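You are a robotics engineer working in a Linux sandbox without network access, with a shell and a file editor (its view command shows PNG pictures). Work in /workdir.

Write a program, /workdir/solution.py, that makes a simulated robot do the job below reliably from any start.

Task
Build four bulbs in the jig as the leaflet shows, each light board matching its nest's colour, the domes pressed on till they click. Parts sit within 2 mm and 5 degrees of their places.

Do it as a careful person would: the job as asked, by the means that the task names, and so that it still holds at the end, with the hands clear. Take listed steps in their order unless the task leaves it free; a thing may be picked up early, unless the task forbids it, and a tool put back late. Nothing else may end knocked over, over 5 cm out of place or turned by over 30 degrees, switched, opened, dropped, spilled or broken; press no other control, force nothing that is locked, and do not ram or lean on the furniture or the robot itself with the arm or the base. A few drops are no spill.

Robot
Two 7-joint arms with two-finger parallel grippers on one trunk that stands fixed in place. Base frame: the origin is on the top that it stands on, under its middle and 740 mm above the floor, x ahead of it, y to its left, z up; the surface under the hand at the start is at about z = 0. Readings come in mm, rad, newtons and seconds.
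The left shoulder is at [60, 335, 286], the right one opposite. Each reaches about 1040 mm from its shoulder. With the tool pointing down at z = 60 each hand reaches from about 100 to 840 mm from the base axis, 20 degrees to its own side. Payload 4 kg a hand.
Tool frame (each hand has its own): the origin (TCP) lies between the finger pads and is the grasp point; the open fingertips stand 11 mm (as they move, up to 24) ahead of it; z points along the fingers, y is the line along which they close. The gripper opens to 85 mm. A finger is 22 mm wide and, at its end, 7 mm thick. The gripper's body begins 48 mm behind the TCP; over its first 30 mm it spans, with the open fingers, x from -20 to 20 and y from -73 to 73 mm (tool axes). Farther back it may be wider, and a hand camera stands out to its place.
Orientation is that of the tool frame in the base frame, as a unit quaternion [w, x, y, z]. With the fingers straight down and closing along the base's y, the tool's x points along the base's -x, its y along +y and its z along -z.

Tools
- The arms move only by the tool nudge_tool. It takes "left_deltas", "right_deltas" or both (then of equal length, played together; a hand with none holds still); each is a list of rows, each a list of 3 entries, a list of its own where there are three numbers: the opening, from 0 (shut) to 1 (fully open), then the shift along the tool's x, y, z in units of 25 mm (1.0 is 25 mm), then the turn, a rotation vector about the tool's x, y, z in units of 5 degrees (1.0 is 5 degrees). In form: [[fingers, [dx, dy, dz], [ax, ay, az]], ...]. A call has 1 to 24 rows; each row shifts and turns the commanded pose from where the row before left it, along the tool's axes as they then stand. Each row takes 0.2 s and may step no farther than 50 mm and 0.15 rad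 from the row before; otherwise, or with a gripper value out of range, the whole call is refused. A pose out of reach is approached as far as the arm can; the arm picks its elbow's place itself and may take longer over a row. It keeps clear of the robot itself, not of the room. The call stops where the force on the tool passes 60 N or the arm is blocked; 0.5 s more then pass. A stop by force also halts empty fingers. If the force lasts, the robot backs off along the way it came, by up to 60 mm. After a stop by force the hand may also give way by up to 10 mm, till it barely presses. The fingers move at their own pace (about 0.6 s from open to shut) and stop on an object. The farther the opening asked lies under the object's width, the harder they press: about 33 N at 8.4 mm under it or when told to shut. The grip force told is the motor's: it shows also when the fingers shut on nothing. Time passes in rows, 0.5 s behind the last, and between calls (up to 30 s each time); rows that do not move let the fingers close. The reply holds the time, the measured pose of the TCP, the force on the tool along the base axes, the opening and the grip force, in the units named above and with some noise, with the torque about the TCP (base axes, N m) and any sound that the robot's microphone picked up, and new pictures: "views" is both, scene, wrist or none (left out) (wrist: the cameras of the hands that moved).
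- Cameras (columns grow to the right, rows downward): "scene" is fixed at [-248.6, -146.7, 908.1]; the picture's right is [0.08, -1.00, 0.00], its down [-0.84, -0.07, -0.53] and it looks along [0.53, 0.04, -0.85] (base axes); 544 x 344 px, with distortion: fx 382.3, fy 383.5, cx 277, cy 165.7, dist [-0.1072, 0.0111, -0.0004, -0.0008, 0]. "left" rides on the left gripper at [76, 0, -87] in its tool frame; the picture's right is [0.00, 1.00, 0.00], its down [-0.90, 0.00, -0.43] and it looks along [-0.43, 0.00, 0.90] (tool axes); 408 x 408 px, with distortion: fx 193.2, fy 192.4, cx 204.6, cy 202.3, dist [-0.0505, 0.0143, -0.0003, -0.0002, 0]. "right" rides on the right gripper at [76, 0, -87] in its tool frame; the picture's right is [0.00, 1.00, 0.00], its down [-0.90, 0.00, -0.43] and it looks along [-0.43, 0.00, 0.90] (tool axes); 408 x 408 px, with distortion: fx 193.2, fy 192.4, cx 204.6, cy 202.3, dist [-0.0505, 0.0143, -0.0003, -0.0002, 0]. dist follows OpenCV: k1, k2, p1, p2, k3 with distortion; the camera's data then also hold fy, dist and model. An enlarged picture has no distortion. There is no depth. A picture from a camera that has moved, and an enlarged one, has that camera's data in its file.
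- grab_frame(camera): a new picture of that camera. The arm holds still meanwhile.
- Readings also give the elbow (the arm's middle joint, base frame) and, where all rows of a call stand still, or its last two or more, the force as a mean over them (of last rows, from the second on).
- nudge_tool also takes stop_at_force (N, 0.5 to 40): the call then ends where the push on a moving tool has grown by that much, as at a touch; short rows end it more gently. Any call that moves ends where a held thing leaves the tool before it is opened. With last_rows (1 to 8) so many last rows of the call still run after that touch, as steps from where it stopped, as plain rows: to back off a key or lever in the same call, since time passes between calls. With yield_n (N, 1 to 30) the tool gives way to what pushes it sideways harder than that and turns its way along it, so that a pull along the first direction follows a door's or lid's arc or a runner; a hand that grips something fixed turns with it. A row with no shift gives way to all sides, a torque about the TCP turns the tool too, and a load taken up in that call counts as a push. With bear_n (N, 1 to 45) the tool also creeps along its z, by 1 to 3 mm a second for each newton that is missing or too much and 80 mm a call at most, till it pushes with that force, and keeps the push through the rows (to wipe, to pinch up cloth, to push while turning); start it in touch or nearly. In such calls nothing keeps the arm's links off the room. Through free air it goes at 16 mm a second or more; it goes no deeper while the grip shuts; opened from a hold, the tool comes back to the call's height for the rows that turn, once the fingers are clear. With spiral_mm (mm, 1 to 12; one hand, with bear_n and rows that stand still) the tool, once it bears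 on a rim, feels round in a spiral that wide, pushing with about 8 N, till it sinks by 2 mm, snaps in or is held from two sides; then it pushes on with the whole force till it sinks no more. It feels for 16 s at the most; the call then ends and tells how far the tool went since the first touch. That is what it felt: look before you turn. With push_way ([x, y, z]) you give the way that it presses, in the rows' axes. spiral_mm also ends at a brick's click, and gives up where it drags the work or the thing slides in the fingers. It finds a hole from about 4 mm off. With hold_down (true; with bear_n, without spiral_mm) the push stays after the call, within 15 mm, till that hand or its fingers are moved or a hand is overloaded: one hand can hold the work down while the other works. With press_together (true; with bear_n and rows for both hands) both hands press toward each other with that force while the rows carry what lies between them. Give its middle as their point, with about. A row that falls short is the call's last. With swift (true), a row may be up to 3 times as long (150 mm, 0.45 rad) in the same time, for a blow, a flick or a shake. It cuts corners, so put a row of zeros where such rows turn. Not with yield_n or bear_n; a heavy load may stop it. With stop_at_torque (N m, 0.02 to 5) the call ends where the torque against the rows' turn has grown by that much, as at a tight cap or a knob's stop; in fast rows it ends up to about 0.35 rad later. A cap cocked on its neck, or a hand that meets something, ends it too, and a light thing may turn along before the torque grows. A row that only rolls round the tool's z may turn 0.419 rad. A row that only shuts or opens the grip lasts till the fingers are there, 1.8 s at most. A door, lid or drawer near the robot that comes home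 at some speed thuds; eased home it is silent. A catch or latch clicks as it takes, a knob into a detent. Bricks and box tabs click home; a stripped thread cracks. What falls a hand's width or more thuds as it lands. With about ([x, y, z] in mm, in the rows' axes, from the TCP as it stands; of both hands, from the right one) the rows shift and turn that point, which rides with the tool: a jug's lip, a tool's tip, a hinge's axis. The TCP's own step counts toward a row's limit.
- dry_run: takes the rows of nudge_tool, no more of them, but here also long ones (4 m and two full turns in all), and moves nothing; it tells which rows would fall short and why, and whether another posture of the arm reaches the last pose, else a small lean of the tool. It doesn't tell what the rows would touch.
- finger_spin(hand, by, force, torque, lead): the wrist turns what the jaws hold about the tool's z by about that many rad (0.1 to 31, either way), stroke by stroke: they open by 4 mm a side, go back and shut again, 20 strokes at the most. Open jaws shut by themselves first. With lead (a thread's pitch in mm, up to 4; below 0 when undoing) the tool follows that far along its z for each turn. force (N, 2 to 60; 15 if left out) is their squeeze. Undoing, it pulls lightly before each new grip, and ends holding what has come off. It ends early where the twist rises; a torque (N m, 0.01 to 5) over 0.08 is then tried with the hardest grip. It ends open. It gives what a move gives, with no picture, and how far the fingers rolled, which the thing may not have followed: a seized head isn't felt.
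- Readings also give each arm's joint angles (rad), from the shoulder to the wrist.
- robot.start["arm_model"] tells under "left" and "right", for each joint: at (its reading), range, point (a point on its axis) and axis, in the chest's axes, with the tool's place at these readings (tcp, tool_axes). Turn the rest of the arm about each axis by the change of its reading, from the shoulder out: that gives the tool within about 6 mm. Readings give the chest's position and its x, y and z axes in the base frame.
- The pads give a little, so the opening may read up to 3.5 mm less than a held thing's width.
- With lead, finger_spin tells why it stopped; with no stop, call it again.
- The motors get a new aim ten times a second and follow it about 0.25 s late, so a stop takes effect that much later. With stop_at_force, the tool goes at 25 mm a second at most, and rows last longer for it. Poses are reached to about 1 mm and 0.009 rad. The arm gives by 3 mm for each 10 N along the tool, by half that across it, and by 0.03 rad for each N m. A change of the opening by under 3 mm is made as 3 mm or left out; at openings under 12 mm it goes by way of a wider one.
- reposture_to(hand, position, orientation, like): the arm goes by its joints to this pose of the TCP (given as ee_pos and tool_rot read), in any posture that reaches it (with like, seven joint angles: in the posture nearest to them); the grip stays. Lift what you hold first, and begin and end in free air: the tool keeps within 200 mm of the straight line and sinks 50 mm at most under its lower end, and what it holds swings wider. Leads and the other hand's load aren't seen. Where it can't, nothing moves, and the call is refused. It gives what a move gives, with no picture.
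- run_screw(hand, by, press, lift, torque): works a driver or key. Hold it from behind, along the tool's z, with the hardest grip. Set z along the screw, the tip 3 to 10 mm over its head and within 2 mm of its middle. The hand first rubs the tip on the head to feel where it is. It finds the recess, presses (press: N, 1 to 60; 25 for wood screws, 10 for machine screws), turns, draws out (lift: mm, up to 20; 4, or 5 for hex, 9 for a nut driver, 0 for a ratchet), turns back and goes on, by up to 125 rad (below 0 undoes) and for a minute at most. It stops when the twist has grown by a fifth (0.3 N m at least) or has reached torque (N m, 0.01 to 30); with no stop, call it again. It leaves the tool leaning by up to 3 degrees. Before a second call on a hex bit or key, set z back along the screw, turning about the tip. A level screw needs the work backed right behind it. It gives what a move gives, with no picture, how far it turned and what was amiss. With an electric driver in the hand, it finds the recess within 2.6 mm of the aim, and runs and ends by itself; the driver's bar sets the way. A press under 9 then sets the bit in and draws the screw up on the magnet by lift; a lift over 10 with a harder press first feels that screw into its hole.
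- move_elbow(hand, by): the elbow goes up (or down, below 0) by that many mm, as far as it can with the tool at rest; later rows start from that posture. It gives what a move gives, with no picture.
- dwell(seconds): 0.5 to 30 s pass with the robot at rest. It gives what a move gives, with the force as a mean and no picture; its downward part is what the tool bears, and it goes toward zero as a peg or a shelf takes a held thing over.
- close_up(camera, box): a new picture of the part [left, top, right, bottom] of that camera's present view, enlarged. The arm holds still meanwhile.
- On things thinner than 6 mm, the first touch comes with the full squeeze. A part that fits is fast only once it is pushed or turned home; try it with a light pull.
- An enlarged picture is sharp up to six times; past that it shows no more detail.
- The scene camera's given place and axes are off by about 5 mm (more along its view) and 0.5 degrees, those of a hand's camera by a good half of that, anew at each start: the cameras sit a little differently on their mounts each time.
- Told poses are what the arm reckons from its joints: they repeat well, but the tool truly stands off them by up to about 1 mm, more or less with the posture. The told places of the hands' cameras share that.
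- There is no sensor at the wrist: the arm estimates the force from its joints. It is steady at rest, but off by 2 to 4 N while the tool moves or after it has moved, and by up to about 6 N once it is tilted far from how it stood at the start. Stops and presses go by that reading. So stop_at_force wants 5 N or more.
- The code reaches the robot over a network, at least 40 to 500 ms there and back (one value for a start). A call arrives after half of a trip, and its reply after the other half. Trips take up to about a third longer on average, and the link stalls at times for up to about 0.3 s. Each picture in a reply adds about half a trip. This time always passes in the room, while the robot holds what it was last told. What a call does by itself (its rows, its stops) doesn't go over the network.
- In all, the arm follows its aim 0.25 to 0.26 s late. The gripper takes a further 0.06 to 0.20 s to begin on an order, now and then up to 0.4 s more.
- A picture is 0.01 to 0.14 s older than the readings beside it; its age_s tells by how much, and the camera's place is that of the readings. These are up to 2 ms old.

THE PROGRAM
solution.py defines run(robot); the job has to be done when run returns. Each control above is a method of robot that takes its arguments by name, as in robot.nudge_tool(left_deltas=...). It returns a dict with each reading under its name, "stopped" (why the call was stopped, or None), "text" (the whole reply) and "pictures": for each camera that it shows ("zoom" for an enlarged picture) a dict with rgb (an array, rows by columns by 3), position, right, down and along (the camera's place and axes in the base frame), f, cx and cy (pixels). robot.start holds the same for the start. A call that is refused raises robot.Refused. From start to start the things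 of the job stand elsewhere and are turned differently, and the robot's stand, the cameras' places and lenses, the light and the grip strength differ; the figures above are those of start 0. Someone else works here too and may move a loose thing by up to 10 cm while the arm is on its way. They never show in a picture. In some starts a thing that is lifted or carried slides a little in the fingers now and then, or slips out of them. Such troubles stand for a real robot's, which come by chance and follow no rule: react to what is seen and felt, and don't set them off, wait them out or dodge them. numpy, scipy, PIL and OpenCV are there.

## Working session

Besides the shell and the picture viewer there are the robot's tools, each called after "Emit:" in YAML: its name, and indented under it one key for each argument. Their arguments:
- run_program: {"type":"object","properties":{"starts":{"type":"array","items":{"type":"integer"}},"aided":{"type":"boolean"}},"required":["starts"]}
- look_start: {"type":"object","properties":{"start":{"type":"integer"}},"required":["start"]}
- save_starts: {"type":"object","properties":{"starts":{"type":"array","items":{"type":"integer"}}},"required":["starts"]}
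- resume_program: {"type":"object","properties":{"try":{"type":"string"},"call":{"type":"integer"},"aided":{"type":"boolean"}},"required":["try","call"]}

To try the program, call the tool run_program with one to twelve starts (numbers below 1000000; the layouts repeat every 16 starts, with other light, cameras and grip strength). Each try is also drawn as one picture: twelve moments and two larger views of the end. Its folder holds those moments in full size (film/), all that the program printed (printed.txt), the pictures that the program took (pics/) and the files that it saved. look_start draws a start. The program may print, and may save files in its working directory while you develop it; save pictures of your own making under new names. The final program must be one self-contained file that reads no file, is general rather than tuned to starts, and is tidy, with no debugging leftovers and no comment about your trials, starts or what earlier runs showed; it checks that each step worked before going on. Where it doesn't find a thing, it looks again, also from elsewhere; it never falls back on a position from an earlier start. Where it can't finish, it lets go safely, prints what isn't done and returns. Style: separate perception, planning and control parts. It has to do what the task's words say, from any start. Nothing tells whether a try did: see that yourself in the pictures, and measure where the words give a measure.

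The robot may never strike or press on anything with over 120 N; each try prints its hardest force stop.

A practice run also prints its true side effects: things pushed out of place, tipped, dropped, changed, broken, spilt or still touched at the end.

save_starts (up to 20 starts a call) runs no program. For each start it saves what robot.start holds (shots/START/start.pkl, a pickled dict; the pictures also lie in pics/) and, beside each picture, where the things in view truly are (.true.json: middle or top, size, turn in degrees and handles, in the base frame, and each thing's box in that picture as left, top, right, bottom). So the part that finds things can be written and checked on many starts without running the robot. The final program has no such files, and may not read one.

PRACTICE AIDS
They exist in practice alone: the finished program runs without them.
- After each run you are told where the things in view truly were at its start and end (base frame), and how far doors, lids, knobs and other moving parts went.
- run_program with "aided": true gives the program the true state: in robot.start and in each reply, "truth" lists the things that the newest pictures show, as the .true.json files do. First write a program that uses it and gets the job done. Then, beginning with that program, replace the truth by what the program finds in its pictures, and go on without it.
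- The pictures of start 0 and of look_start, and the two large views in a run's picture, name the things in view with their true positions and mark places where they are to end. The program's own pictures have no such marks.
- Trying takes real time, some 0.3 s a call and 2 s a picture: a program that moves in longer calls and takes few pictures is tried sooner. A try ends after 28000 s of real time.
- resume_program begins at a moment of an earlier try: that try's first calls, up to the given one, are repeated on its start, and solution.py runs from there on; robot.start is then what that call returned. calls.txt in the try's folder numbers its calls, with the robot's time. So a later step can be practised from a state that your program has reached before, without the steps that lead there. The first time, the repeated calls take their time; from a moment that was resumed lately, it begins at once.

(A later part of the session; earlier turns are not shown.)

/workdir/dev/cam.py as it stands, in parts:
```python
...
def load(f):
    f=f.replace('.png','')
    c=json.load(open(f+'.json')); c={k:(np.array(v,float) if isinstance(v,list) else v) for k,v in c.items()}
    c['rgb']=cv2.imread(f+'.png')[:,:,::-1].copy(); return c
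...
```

```bash
cd /workdir && cat src/f_kin.py src/h_arm.py dev/x_phys.py dev/x_press.py dev/x_survey.py dev/util.py dev/data.py dev/truth.py dev/t_bench.py dev/t_parts.py dev/build.sh
```

```text
# ======================================================================================
# Planning: kinematics and clearances
# ======================================================================================

WRIST_TO_TCP = 310.0


class Kinematics:
    """One arm's joints, for many postures at a time."""

    def __init__(self, model, chest):
        self.axes = unit(np.array(model["axis"], float))
        self.points = np.array(model["point"], float) + chest
        self.at = np.array(model["at"], float)
        self.limits = np.array(model["range"], float)
        self.tool = Pose(np.array(model["tcp"], float) + chest, np.array(model["tool_axes"], float).T)
        self.skews = [np.cross(np.eye(3), axis) for axis in self.axes]
        self.sense = np.sign(self.axes[0, 2])

    def forward(self, joints):
        """TCP places, tool axes, and a point and the direction of each joint's axis."""
        joints = np.atleast_2d(joints)
        rot, shift = np.tile(np.eye(3), (len(joints), 1, 1)), np.zeros((len(joints), 3))
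        points, axes = np.empty((2, len(joints), 7, 3))
        for i, (skew, point) in enumerate(zip(self.skews, self.points)):
            points[:, i], axes[:, i] = rot @ point + shift, rot @ self.axes[i]
            angle = (joints[:, i] - self.at[i])[:, None, None]
            rot = rot @ (np.eye(3) + np.sin(angle) * skew + (1 - np.cos(angle)) * (skew @ skew))
            shift = points[:, i] - rot @ point
        return rot @ self.tool.pos + shift, rot @ self.tool.rot, points, axes

    def pose(self, joints):
        pos, rot, _, _ = self.forward(joints)
        return Pose(pos[0], Rotation.from_matrix(rot[0]).as_matrix())

    def step(self, joints, pos, rot, free=np.ones(7)):
        """The least joint motion toward the tool poses, as the arm itself makes it; and the miss."""
        now, axes_now, points, axes = self.forward(joints)
        jacobian = np.concatenate([np.cross(axes, now[:, None] - points) / 1000, axes], 2) * free[:, None]
        twist = Rotation.from_matrix(rot @ axes_now.transpose(0, 2, 1)).as_rotvec()
        error = np.concatenate([(pos - now) / 1000, twist], 1)
        square = jacobian.transpose(0, 2, 1) @ jacobian + 1e-5 * np.eye(6)
        change = (jacobian @ np.linalg.solve(square, error[..., None]))[..., 0]
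        change /= np.maximum(1, np.abs(change).max(1, keepdims=True) / 0.4)
        return joints + change, np.linalg.norm(error, axis=1)

    def solve(self, pos, rot, swivel):
        """Elbow-up postures with the third joint at swivel, and which of them reach their poses."""
        reach = pos - WRIST_TO_TCP * rot[:, :, 2] - self.points[0]
        joints = np.tile([0, 0.5, 0, 1.7, 0, 0.94, 0], (len(pos), 1))
        joints[:, 0] = self.sense * np.arctan2(reach[:, 1], reach[:, 0])
        seed = self.forward(joints)[1]
        joints[:, 6] = self.sense * (np.arctan2(rot[:, 1, 1], rot[:, 0, 1])
                                     - np.arctan2(seed[:, 1, 1], seed[:, 0, 1]))
        for i in range(15):
            joints[:, 2] = swivel * min(1, i / 7)
            joints, miss = self.step(joints, pos, rot, np.array([1, 1, 0, 1, 1, 1, 1.0]))
        joints = wrap(joints)
        return joints, (miss < 1e-3) & self.allows(joints)

    def follow(self, joints, start, end, rot):
        """The postures after straight tool moves, and which of them stay within the joints' ranges."""
        fine = np.ones(len(joints), bool)
        for share in (0.2, 0.4, 0.6, 0.8, 1, 1, 1):
            joints, miss = self.step(joints, start + share * (end - start), rot)
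            fine &= self.allows(joints)
        return joints, fine & (miss < 1e-3)

    def allows(self, joints):
        margin = np.array([0.1, 0.1, 0.1, 0.05, 0.1, 0.08, 0.12])
        within = (joints > self.limits[:, 0] + margin) & (joints < self.limits[:, 1] - margin)
        return within.all(1) & (joints[:, 3] > 0.35)

    def links(self, joints):
        """Spheres (x, y, z, radius) round the upper arm and the forearm."""
        points = self.forward(joints)[2]
        shoulder, elbow, wrist = points[:, 1], points[:, 3], points[:, 5]
        chain = [(shoulder + s * (elbow - shoulder), r) for s, r in zip(np.linspace(0, 1, 8), UPPER_ARM_RADII)]
        chain += [(elbow + s * (wrist - elbow), 52) for s in np.linspace(0, 1, 7)[1:]]
        return np.stack([np.column_stack([p, np.full(len(p), r)]) for p, r in chain], 1)


UPPER_ARM_RADII = (62, 58, 52, 50, 50, 52, 58, 60)


def finger_spheres(opening):
    """Points and spheres (x, y, z, radius) that outline the fingers, in the tool frame."""
    half, tip = opening / 2, fingertip_reach(opening)
    finger = [(x, half + y, tip - back, 0) for x in (-11, 0, 11)
              for y, back in ((0, 0), (7, 0), (0, 12), (8, 12), (0, 24), (10, 24))]
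    knuckle = np.array([half + 18, tip - 50])
    hinge = np.array([55, -66 - opening / 5])
    for x in (-6, 6):
        finger += [(x, half + 9, tip - 35, 9), (x, *knuckle, 13), (x, *(knuckle + hinge) / 2, 14), (x, *hinge, 16)]
    finger = np.array(finger, float)
    return np.vstack([finger, finger * [1, -1, 1, 1]])


HAND_SPHERES = np.array(
    [(0, y, -69, 22) for y in (-22, 0, 22)] + [(0, 0, -112, 41), (0, 0, -148, 42)]
    + [(0, 0, z, 47) for z in (-185, -225, -265)] + [(81, 0, -94, 23), (52, 0, -110, 12), (-46, 0, -97, 25)]
    + [(58, y, -150, 21) for y in (-28, 0, 28)], float)


def part_spheres(kind, pose):
    """Points round a part's widest rims."""
    shape = SHAPES[kind]
    phi = np.linspace(0, 2 * np.pi, 8, endpoint=False)
    rims = shape.outline[cv2.convexHull(shape.outline.astype(np.float32), returnPoints=False)[:, 0]]
    points = np.array([r * heading(a) + z * UP for r, z in rims[::1 + len(rims) // 8] for a in phi])
    return np.column_stack([pose.apply(points), np.zeros(len(points))])


def place_spheres(spheres, pos, rot):
    centres = np.einsum("nij,sj->nsi", rot, spheres[:, :3]) + pos[:, None]
    return np.concatenate([centres, np.broadcast_to(spheres[:, 3:], centres.shape[:2] + (1,))], 2)


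def least_gap(spheres, distances):
    return (distances - spheres[..., 3]).min(-1)


def gap_between(spheres, others):
    others = np.broadcast_to(others, spheres.shape[:1] + others.shape[-2:])
    apart = np.linalg.norm(spheres[:, :, None, :3] - others[:, None, :, :3], axis=-1)
    return least_gap(spheres, (apart - others[:, None, :, 3]).min(-1))


# ======================================================================================
# Control: one arm, its gripper and its camera
# ======================================================================================

class Setback(Exception):
    """A step didn't work; the job goes on with another try."""


class Arm:
    """Moves one arm, and keeps the pose that it was told to take (aim) beside the measured one."""
    ROW_SHIFT, ROW_TURN, ROWS = 45.0, 0.13, 24

    def __init__(self, robot, side, readings):
        self.robot, self.side, self.readings = robot, side, readings
        self.kinematics = Kinematics(robot.start["arm_model"][side], np.array(readings["chest position"], float))
        self.aim = self.pose
        self.opening = FULL_OPENING
        self.lens = robot.start["pictures"][side]
        self.mount = self.pose.inverse() @ camera_frame(self.lens)
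        self.correction = None
        self.rest = self.rest_posture()

    def reading(self, name):
        return np.array(self.readings[f"{self.side}_{name}"], float)

    @property
    def pose(self):
        return Pose(self.reading("ee_pos"), Rotation.from_quat(np.roll(self.reading("tool_rot"), -1)).as_matrix())

    @property
    def joints(self):
        return self.reading("joint angles")

    @property
    def width(self):
        return float(self.reading("width"))

    def rest_posture(self):
        """Upper arm upright and the hand high up, toward where it is now."""
        reach = self.pose.pos - self.kinematics.points[0]
        bearing = self.kinematics.sense * np.arctan2(reach[1], reach[0])
        return np.array([bearing, 0, 0, 0.7, 0, 1.85, np.clip(self.joints[6], -1.6, 1.6)])

    def call(self, control, **arguments):
        try:
            reply = getattr(self.robot, control)(**arguments)
        except self.robot.Refused as refusal:
            raise Setback(f"{control} was refused: {refusal}") from refusal
        self.readings.update(reply)
        return reply

    def rows_to(self, targets, step):
        rows, pose = [], self.aim
        for target in targets:
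            shift = target.pos - pose.pos
            twist = Rotation.from_matrix(pose.rot.T @ target.rot).as_rotvec()
            count = max(1, int(np.ceil(max(np.linalg.norm(shift) / step, np.linalg.norm(twist) / self.ROW_TURN))))
            for i in range(count):
                along = shift @ pose.rot @ turn(twist * i / count) / count
                rows.append([self.opening / FULL_OPENING, (along / 25).tolist(),
                             (np.degrees(twist) / count / 5).tolist()])
            pose = target
        return rows

    def glide(self, *targets, step=ROW_SHIFT, **options):
        """Moves the tool in straight lines; returns the last reply."""
        rows = self.rows_to(targets, step)
        for first in range(0, len(rows), self.ROWS):
            reply = self.call("nudge_tool", **{f"{self.side}_deltas": rows[first:first + self.ROWS]}, **options)
            if reply["stopped"]:
                self.aim = self.pose
                return reply
        self.aim = targets[-1]
        return reply

    def swing(self, joints, pose=None):
        """Goes by the joints to a posture; pose is the exact tool pose wanted there."""
        pose = pose or self.kinematics.pose(joints)
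        reply = self.call("reposture_to", hand=self.side, position=pose.pos.tolist(), like=joints.tolist(),
                          orientation=np.roll(Rotation.from_matrix(pose.rot).as_quat(), 1).tolist())
        arrived = not reply["stopped"] and np.linalg.norm(self.pose.pos - pose.pos) < 6
        self.aim = pose if arrived else self.pose
        if not arrived:
            raise Setback(f"the {self.side} arm didn't arrive: {reply['stopped']}")

    def set_opening(self, opening):
        self.opening = float(np.clip(opening, 0, FULL_OPENING))
        return self.glide(self.aim)

    def picture(self, box):
        reply = self.call("close_up", camera=self.side, box=[int(round(v)) for v in box])
        return View(reply["pictures"]["zoom"], self.correction)

    def look_at(self, point, half):
        """An enlarged picture of what lies within half mm of point."""
        local = (self.pose @ self.mount).local(point)
        size = self.lens["rgb"].shape[0]
        pixel = self.lens["f"] * local[:2] / local[2] + [self.lens["cx"], self.lens["cy"]]
        half = np.clip(self.lens["f"] * half / local[2], size / 12, size / 2)
        pixel = np.clip(pixel, half, size - half)
        return self.picture([*(pixel - half), *(pixel + half)])




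def run(robot):
    np.set_printoptions(precision=1,suppress=True,linewidth=160)
    rd=dict(robot.start)
    L,R=Arm(robot,'left',rd),Arm(robot,'right',rd)
    for a in (L,R): a.glide(a.aim.shifted(60*UP))
    L.swing(L.rest)
    def go(p,yaw,pitch=0):
        pose=Pose(np.array(p,float),tool_axes(np.radians(yaw),np.radians(pitch)))
        q,ok=R.kinematics.solve(pose.pos[None],pose.rot[None],0.0)
        if not ok[0]: print('noik',p,q)
        R.swing(q[0],pose)
    def look(point,half,held=None):
        v=R.look_at(point,half); v.cover=hand_cover(v,R.pose,R.width,held); return v
    views=[]
    for p,yaw in [((400,-170,170),225),((390,-160,150),135)]:
        go(p,yaw); views.append(look(np.array([410,-145,30.]),120))
    R.correction,nests,m=calibrate(views,nest_row(408,-144,-np.pi/4))
    print('calib',R.correction.pos,m,[n.pos for n in nests])
    nest=nests[2]
    YAW=170
    plan=[('housing',(243,-34),52,55-9,0),('driver',(209,-81),20,24.5,12),('sink',(386,-325),40,7.5,56),('board',(442,-400),14,5,67),('dome',(595,-260),55,6,56)]
    house=None
    for kind,xy,w,tipz,seat in plan:
        sh=SHAPES[kind]; tcpz=tipz+fingertip_reach(w)
        R.set_opening(w+18)
        go((*xy,170),YAW)
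        R.glide(Pose(np.array([*xy,tcpz+75]),R.aim.rot))
        v=look(np.array([*xy,sh.height/2]),55)
        f=fit_shape(v,sh,standing(*xy),(X,Y),reach=8,hidden=v.cover)
        print('==',kind,'at',f.pose.pos,round(f.support,2))
        R.glide(Pose(f.pose.pos+tcpz*UP,R.aim.rot),step=15)
        R.set_opening(w-8)
        inhand=R.pose.inverse()@f.pose
        print(' grip',R.width,R.reading('grip_force'),'inhand',inhand.pos)
        inhand.pos[1]=0
        R.glide(Pose(np.array([*R.aim.pos[:2],190]),R.aim.rot))
        target=nest if kind=='housing' else house
        rim=22 if kind=='housing' else (70 if kind in('board','dome') else 62)
        go((*target.pos[:2],190),YAW)
        bottom=target.pos[2]+rim+(16 if kind=='dome' else 12)
        R.glide(Pose(np.array([*target.pos[:2],bottom+tcpz]),R.aim.rot))
        held=Part(kind,R.pose@inhand)
        v=look(held.pose.pos+(sh.height/2-8)*UP,48)
        f1=fit_shape(v,sh,held.pose,R.pose.rot.T[:2],reach=3,hidden=v.cover)
        f2=fit_shape(v,sh,f1.pose,R.pose.rot.T,R.pose.rot.T[:2],hidden=v.cover)
        for g in (f1,f2):
            h=R.pose.inverse()@g.pose; print(' fit inhand',h.pos,np.degrees(h.axis[:2]),round(g.support,2))
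        held.pose=f1.pose
        cover=hand_cover(v,R.pose,R.width,held)
        ft=fit_shape(v,SHAPES['nest' if kind=='housing' else 'housing'],target,(X,Y),reach=3,hidden=cover)
        print(' target',target.pos,'seen',ft.pose.pos,round(ft.support,2),'held',held.pose.pos)
        d=(ft.pose.pos-held.pose.pos)*[1,1,0]
        inhand=R.pose.inverse()@held.pose
        R.glide(R.aim.shifted(d-4*UP))
        rel=63.5-24.5 if kind=='driver' else seat-3
        drop=(R.pose@inhand).pos[2]-(target.pos[2]+rel)
        f0=R.reading('force')
        r=R.glide(R.aim.shifted(-drop*UP),step=2.5,stop_at_force=8)
        print(' down',r['stopped'],(R.pose@inhand).pos-ft.pose.pos,'F',R.reading('force')-f0,r.get('sound'),r['text'][-150:].replace('\n','|') if kind=='dome' else '')
        if kind=='dome':
            for k in range(8):
                r=R.glide(R.aim.shifted(-1.2*UP))
                print(' press',r['stopped'],(R.pose@inhand).pos-ft.pose.pos,'F',R.reading('force')-f0,[ (k,v) for k,v in r.items() if 'sound' in k or 'hear' in k])
                if 'click' in r['text']: print(r['text'],list(r.keys())); break
        look(R.pose.pos-25*UP,48)
        R.set_opening(w+12)
        R.glide(R.aim.shifted(70*UP))
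        v=look(target.pos+50*UP,45)
        if kind=='housing':
            f=fit_shape(v,sh,nest,(X,Y),reach=3,hidden=v.cover); house=f.pose
            g=fit_shape(v,sh,house,(X,Y,UP),(X,Y),hidden=v.cover)
            print(' placed',f.pose.pos-nest.pos,f.support,g.pose.pos-nest.pos,np.degrees(g.pose.axis[:2]),g.support)
        else:
            g=fit_shape(v,sh,house.shifted(seat*UP),(X,Y,UP),(X,Y),hidden=v.cover)
            print(' placed',g.pose.pos-house.pos,np.degrees(g.pose.axis[:2]),g.support)
        print(' truth',[(t['name'],t['centre'],t['tilt']) for t in robot.grab_frame(camera='right').get('truth',[]) if flat_distance(np.array(t['centre']),nest.pos)<20])
        R.glide(Pose(np.array([*R.aim.pos[:2],190]),R.aim.rot))


def run(robot):
    np.set_printoptions(precision=1,suppress=True,linewidth=160)
    rd=dict(robot.start)
    def pose(): return np.array(rd['right_ee_pos'])
    def nud(rows,**k):
        r=robot.nudge_tool(right_deltas=rows,**k); rd.update(r); return r
    r=nud([[0,[0,0,0],[0,0,0]]])
    dz=pose()[2]-(64+24+4)
    nud([[0,[0,0,dz/100],[0,0,0]]]*4)
    for k in range(10):
        r=nud([[0,[0,0,1.5/25],[0,0,0]]])
        print(pose(),rd['right_force'],r.get('heard'))
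        if rd['right_force'][2]>22: break
    nud([[0,[0,0,-1.5],[0,0,0]]]*2)
    print([(t['name'],t['centre'],t['tilt'],t['size']) for t in robot.grab_frame(camera='right').get('truth',[]) if flat_distance(np.array(t['centre']),np.array([437,-171,0]))<20])


def run(robot):
    import pickle
    rd=dict(robot.start)
    L,R=Arm(robot,'left',rd),Arm(robot,'right',rd)
    truth=[robot.start.get('truth')]
    def sw(a,q,p=None):
        try: a.swing(q,p)
        except Setback as e: print('FAIL',e)
    for a in (L,R):
        a.glide(a.aim.shifted(60*UP))
    sw(L,L.rest)
    def go(p,yaw,pitch=0):
        pose=Pose(np.array(p,float),tool_axes(np.radians(yaw),np.radians(pitch)))
        q,ok=R.kinematics.solve(pose.pos[None],pose.rot[None],0.0)
        if not ok[0]: print('noik',p,q)
        sw(R,q[0],pose)
    for p in [(450,-250,330),(630,-380,330),(240,-110,330),(170,130,330)]:
        go(p,135)
        for box in ([0,0,228,228],[180,0,408,228]):
            R.picture(box); truth.append(rd.get('truth'))
    pickle.dump(truth,open('truth.pkl','wb'))
import sys,glob,json,pickle,time
sys.path.insert(0,'/workdir/dev')
for _f in sorted(glob.glob('/workdir/src/*.py')): exec(compile(open(_f).read(),_f,'exec'))
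from cam import load
np.set_printoptions(precision=2,suppress=True,linewidth=160)
def draw(view,items,gamma=0.7,s=2,hidden=None):
    im=cv2.resize((255*(view.rgb/255.)**gamma).astype(np.uint8),None,fx=s,fy=s,interpolation=cv2.INTER_CUBIC)
    for shape,pose in items:
        o=outline_in(view,shape,pose,hidden,max(1.5,3/view.scale_at(pose.pos)))
        for u,v in o.pixels: cv2.circle(im,(int((u+.5)*s),int((v+.5)*s)),1 if s>1 else 0,(255,0,0),-1)
    return im
def show(ims,cols,out='/tmp/m.png'):
    h=max(i.shape[0] for i in ims); w=max(i.shape[1] for i in ims)
    W=np.zeros((h*((len(ims)+cols-1)//cols),w*cols,3),np.uint8)
    for k,i in enumerate(ims): W[(k//cols)*h:(k//cols)*h+i.shape[0],(k%cols)*w:(k%cols)*w+i.shape[1]]=i
    cv2.imwrite(out,W[:,:,::-1])
import glob
from truth import layout
SETS={}
for d in sorted(glob.glob('/workdir/runs/00[789]_start*')):
    SETS[int(d.split('start')[-1])]=sorted(glob.glob(d+'/pics/*zoom.png'))[:8]
SETS=dict(sorted(SETS.items(),key=lambda kv:kv[0]%16))
import pickle,glob,json,numpy as np
def things(t):
    if t is None: return []
    if isinstance(t,dict):
        if 'things' in t: return t['things']
        return [x for v in t.values() for x in things(v)]
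    return [x for v in t for x in ([v] if isinstance(v,dict) and 'name' in v else things(v))]
def layout(n):
    n%=16; all_=[]
    for f in glob.glob(f'/workdir/shots/{n}/pics/*.true.json'): all_+=things(json.load(open(f)))
    for f in glob.glob(f'/workdir/runs/00[89]_start{n+16}/truth.pkl'): all_+=things(pickle.load(open(f,'rb')))
    out=[]
    for t in all_:
        if not any(o['name']==t['name'] and np.linalg.norm(np.subtract(o['centre'],t['centre']))<8 for o in out): out.append(t)
    return out
if __name__=='__main__':
    import collections
    for n in range(16):
        L=layout(n); print(n,dict(collections.Counter(t['name'].split()[-1] for t in L)))
    for n in (0,1,2,5,15):
        for t in layout(n):
            if t['name'].split()[-1] not in('housing','driver','sink','board','dome'): print(n,{k:v for k,v in t.items() if k!='box'})
exec(open('/workdir/dev/util.py').read())
from data import *
def xya(p): return np.array([*p.pos[:2],np.degrees(np.arctan2(p.rot[1,0],p.rot[0,0]))]).round(0) if p else None
B={}
for k in SETS:
    views=[View(load(f)) for f in SETS[k]]
    t=time.time(); tint=table_tint(views)
    for v in views: sort_colours(v,tint)
    b=find_bench(views,Bench([])); B[k]=b
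    print(k,round(tint,2),'leaf',xya(b.leaflet),'wall',b.wall and (round(-b.wall.local(np.zeros(3))[1]),int(xya(b.wall)[2])),'jig',xya(b.jig),'tray',xya(b.tray),np.round(b.scores,2),''.join(str(label_colour(views,b.jig,i))[0] for i in range(4)) if b.jig else '',round(time.time()-t,1))
pickle.dump({k:{n:(getattr(b,n).pos,getattr(b,n).rot) for n in('leaflet','wall','jig','tray')} for k,b in B.items()},open('/tmp/bench.pkl','wb'))
exec(open('/workdir/dev/util.py').read())
from data import *
B=pickle.load(open('/tmp/bench.pkl','rb'))
def job(k):
    views=[View(load(f)) for f in SETS[k]]
    tint=table_tint(views)
    b=Bench([(60,335),(60,-335)],**{n:Pose(*v) for n,v in B[k].items()})
    out=[]; t=time.time()
    for v in views: sort_colours(v,tint)
    take_stock(b,views)
    out=[(0,p.kind,p.colour,p.pose.pos,p.pose.rot,p.score) for p in b.parts]
    return k,out,time.time()-t
if __name__=='__main__':
    import multiprocessing as mp
    cv2.setNumThreads(1)
    with mp.Pool(2) as P: R=P.map(job,[int(a) for a in sys.argv[1:]] or list(SETS))
    pickle.dump(R,open('/tmp/parts.pkl','wb'))
    for k,out,t in R:
        T=layout(k); hits={i:[] for i in range(len(T))}; fp=[]; domes=[]
        for j,kind,col,pos,rot,s in out:
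            p=Part(kind,Pose(pos,rot),col,s)
            m=[i for i,x in enumerate(T) if kind in x['name'] and (col or '') in x['name'] and flat_distance(p.middle,np.array(x['centre']))<14 and abs(np.degrees(p.tilt)-x['tilt'])<15]
            if kind=='dome' and p.tilt<0.1 and not any('dome' not in x['name'] and flat_distance(p.middle,np.array(x['centre']))<30 for x in T):
                for d in domes:
                    if flat_distance(d[0],pos)<14: d[1]=max(d[1],s); break
                else: domes.append([pos,s])
            elif m: hits[m[0]].append(s)
            else: fp.append(f"{j}:{kind}{int(np.degrees(p.tilt))}{p.middle[:2].round().astype(int)}{s:.2f}")
        low=[(T[i]['name'].split()[-1],T[i]['centre'][:2],round(max(h+[0]),2)) for i,h in hits.items() if max(h+[0])<0.33 and 'dome' not in T[i]['name']]
        print(k,f'{t:.0f}s low',low,'domes',[round(d[1],2) for d in domes],'FP',fp)
#!/bin/bash
# usage: build.sh [extra files]  -> solution.py
cd /workdir; cat src/*.py "$@" | python3 -c "import sys; sys.stdout.write(sys.stdin.read().rstrip()+'\n')" > solution.py; python3 -m py_compile solution.py && wc -l solution.py
```

View /workdir/start0/pics/000_scene.png

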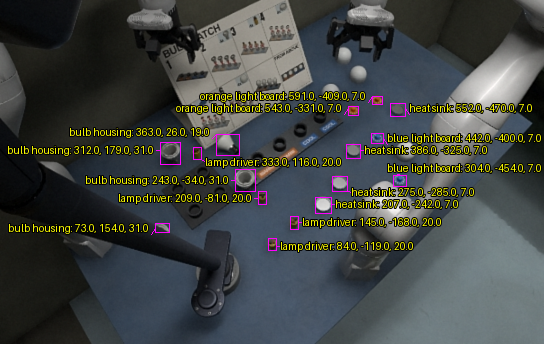

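```bash
cd /workdir && export OMP_NUM_THREADS=1 && python3 dev/t_bench.py && python3 dev/t_parts.py; ls runs runs/013*; python3 - <<'E'
import pickle
s=pickle.load(open('shots/0/start.pkl','rb'))
print(s.keys()); print(s['arm_model']['right'])
E
```

```text
16 -0.41 leaf [507. -54. -46.] wall (535, -45) jig [ 413. -145.  -45.] tray [222.  84.  44.] [0.69 0.95 0.81] oobb 1.0
17 -0.43 leaf [ 573. -138.  -44.] wall (539, -45) jig [ 411. -140.  -45.] tray [218.  89.  45.] [0.76 0.97 0.97] oobb 1.1
18 -0.29 leaf [513. -71. -45.] wall (532, -45) jig [ 409. -144.  -45.] tray [218.  87.  45.] [0.72 0.85 0.85] oobb 1.1
3 -0.35 leaf [488. -32. -43.] wall (537, -45) jig [ 405. -141.  -45.] tray [214.  93.  45.] [0.78 0.84 0.84] oobb 1.1
20 -0.25 leaf [ 464. -105.  -44.] wall (530, -45) jig [ 407. -143.  -45.] tray [212.  89.  45.] [0.74 0.96 0.79] oobb 1.1
21 -0.37 leaf [477. -27. -47.] wall (531, -45) jig [ 410. -144.  -45.] tray [203.  88.  47.] [0.75 0.96 0.63] oobb 1.0
6 -0.27 leaf [498. -59. -46.] wall (535, -45) jig [ 412. -145.  -45.] tray [221.  87.  45.] [0.78 0.84 0.92] oobb 1.0
23 -0.39 leaf [506. -66. -41.] wall (533, -45) jig [ 409. -147.  -45.] tray [217.  83.  44.] [0.76 0.91 0.84] oobb 1.1
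24 -0.33 leaf [489. -27. -46.] wall (541, -44) jig [ 413. -141.  -45.] tray [220.  91.  45.] [0.7  0.93 0.75] oobb 1.1
25 -0.43 leaf [506. -52. -45.] wall (530, -45) jig [ 405. -141.  -45.] tray [213.  89.  45.] [0.76 0.96 0.98] oobb 1.1
26 -0.35 leaf [490. -30. -45.] wall (539, -45) jig [ 413. -141.  -45.] tray [165.  49.  49.] [0.82 0.96 0.83] oobb 1.1
27 -0.41 leaf [428. -62. -45.] wall (493, -45) jig [ 342. -141.  -45.] tray [110. 110.  34.] [0.67 0.89 0.77] oobb 1.1
28 -0.33 leaf [509. -54. -44.] wall (541, -45) jig [ 413. -146.  -46.] tray [223.  86.  45.] [0.6  0.9  0.92] oobb 1.0
29 -0.25 leaf [498. -64. -48.] wall (540, -45) jig [ 412. -141.  -45.] tray [222.  65.  48.] [0.71 0.9  0.6 ] oobb 1.1
30 -0.35 leaf [467. -94. -43.] wall (483, -45) jig [ 375. -180.  -45.] tray [179.  52.  45.] [0.71 0.84 0.76] oobb 1.1
31 -0.33 leaf [455.  -5. -43.] wall (536, -44) jig [ 410. -143.  -45.] tray [219.  89.  45.] [0.75 0.92 0.95] oobb 1.1
16 10s low [] domes [0.81, 0.79, 0.78, 0.62] FP []
17 11s low [] domes [0.84, 0.77, 0.75, 0.6] FP ['0:driver89[-268 -118]0.27']
18 12s low [] domes [0.84, 0.83, 0.82, 0.6] FP ['0:driver89[-274 -121]0.28']
3 12s low [] domes [0.83, 0.83, 0.82, 0.56] FP ['0:driver89[-260 -121]0.24']
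20 11s low [] domes [0.87, 0.86, 0.64, 0.6] FP ['0:driver89[-277 -120]0.28']
21 10s low [] domes [0.78, 0.78, 0.7, 0.67] FP ['0:driver89[-270 -122]0.27', '0:driver89[  74 -445]0.25']
6 11s low [] domes [0.84, 0.82, 0.81, 0.78] FP []
23 11s low [] domes [0.82, 0.76, 0.63, 0.58] FP []
24 11s low [] domes [0.86, 0.76, 0.66, 0.62] FP []
25 11s low [] domes [0.74, 0.73, 0.6, 0.6] FP []
26 13s low [] domes [0.8, 0.77, 0.75, 0.61] FP []
27 10s low [('housing', [-20.0, 145.0], 0.29)] domes [0.78, 0.76, 0.66, 0.58] FP []
28 11s low [] domes [0.86, 0.83, 0.82, 0.67] FP []
29 11s low [('driver', [392.0, 175.0], 0)] domes [0.79, 0.68, 0.54, 0.54] FP ['0:driver89[400 188]0.44']
30 11s low [] domes [0.87, 0.68, 0.58, 0.5] FP ['0:housing73[  37 -194]0.42']
31 11s low [] domes [0.72, 0.72, 0.66, 0.57] FP ['0:driver89[-274 -120]0.23']
runs:
002_start0
003_start0
004_start0
005_start13
005_start3
005_start6
006_start0
007_start3
007_start6
008_start16
008_start17
008_start18
008_start20
008_start21
008_start23
008_start24
008_start25
009_start26
009_start27
009_start28
009_start29
009_start30
009_start31
010_start0
011_start0
012_start0
013_start0

runs/013_start0:
calls.txt
film
film.png
pics
printed.txt
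solution.py
dict_keys(['stopped', 'text', 'clock', 'left_ee_pos', 'left_tool_rot', 'left_force', 'left_moment', 'left_width', 'left_grip_force', 'left_joint angles', 'left_elbow', 'right_ee_pos', 'right_tool_rot', 'right_force', 'right_moment', 'right_width', 'right_grip_force', 'right_joint angles', 'right_elbow', 'chest position', 'chest axes', 'pictures', 'arm_model'])
{'at': [-0.73688, 0.66986, -1.48545, 1.5893, 0.67056, 1.50412, 2.36143], 'range': [[-3.05433, 3.05433], [-2.19911, 2.19911], [-3.05433, 3.05433], [0.03491, 2.53073], [-3.05433, 3.05433], [-2.04204, 2.04204], [-3.05433, 3.05433]], 'point': [[60.0, -330.0, -128.3], [56.4, -334.0, 0.0], [148.8, -426.5, 165.0], [242.3, -510.5, 333.8], [387.0, -360.7, 323.7], [462.1, -286.4, 316.6], [462.1, -286.6, 149.1]], 'axis': [[0.0, 0.0, 1.0], [0.672, 0.7406, 0.0], [-0.4598, 0.4172, -0.7839], [-0.5212, 0.588, 0.6186], [-0.7104, -0.7006, 0.0674], [-0.7023, 0.7119, -0.0017], [-0.0007, 0.0017, 1.0]], 'slides': [False, False, False, False, False, False, False], 'tcp': [462.2, -286.8, 7.1], 'tool_axes': [[-1.0, 0.0016, -0.0007], [0.0016, 1.0, -0.0017], [0.0007, -0.0017, -1.0]]}
```

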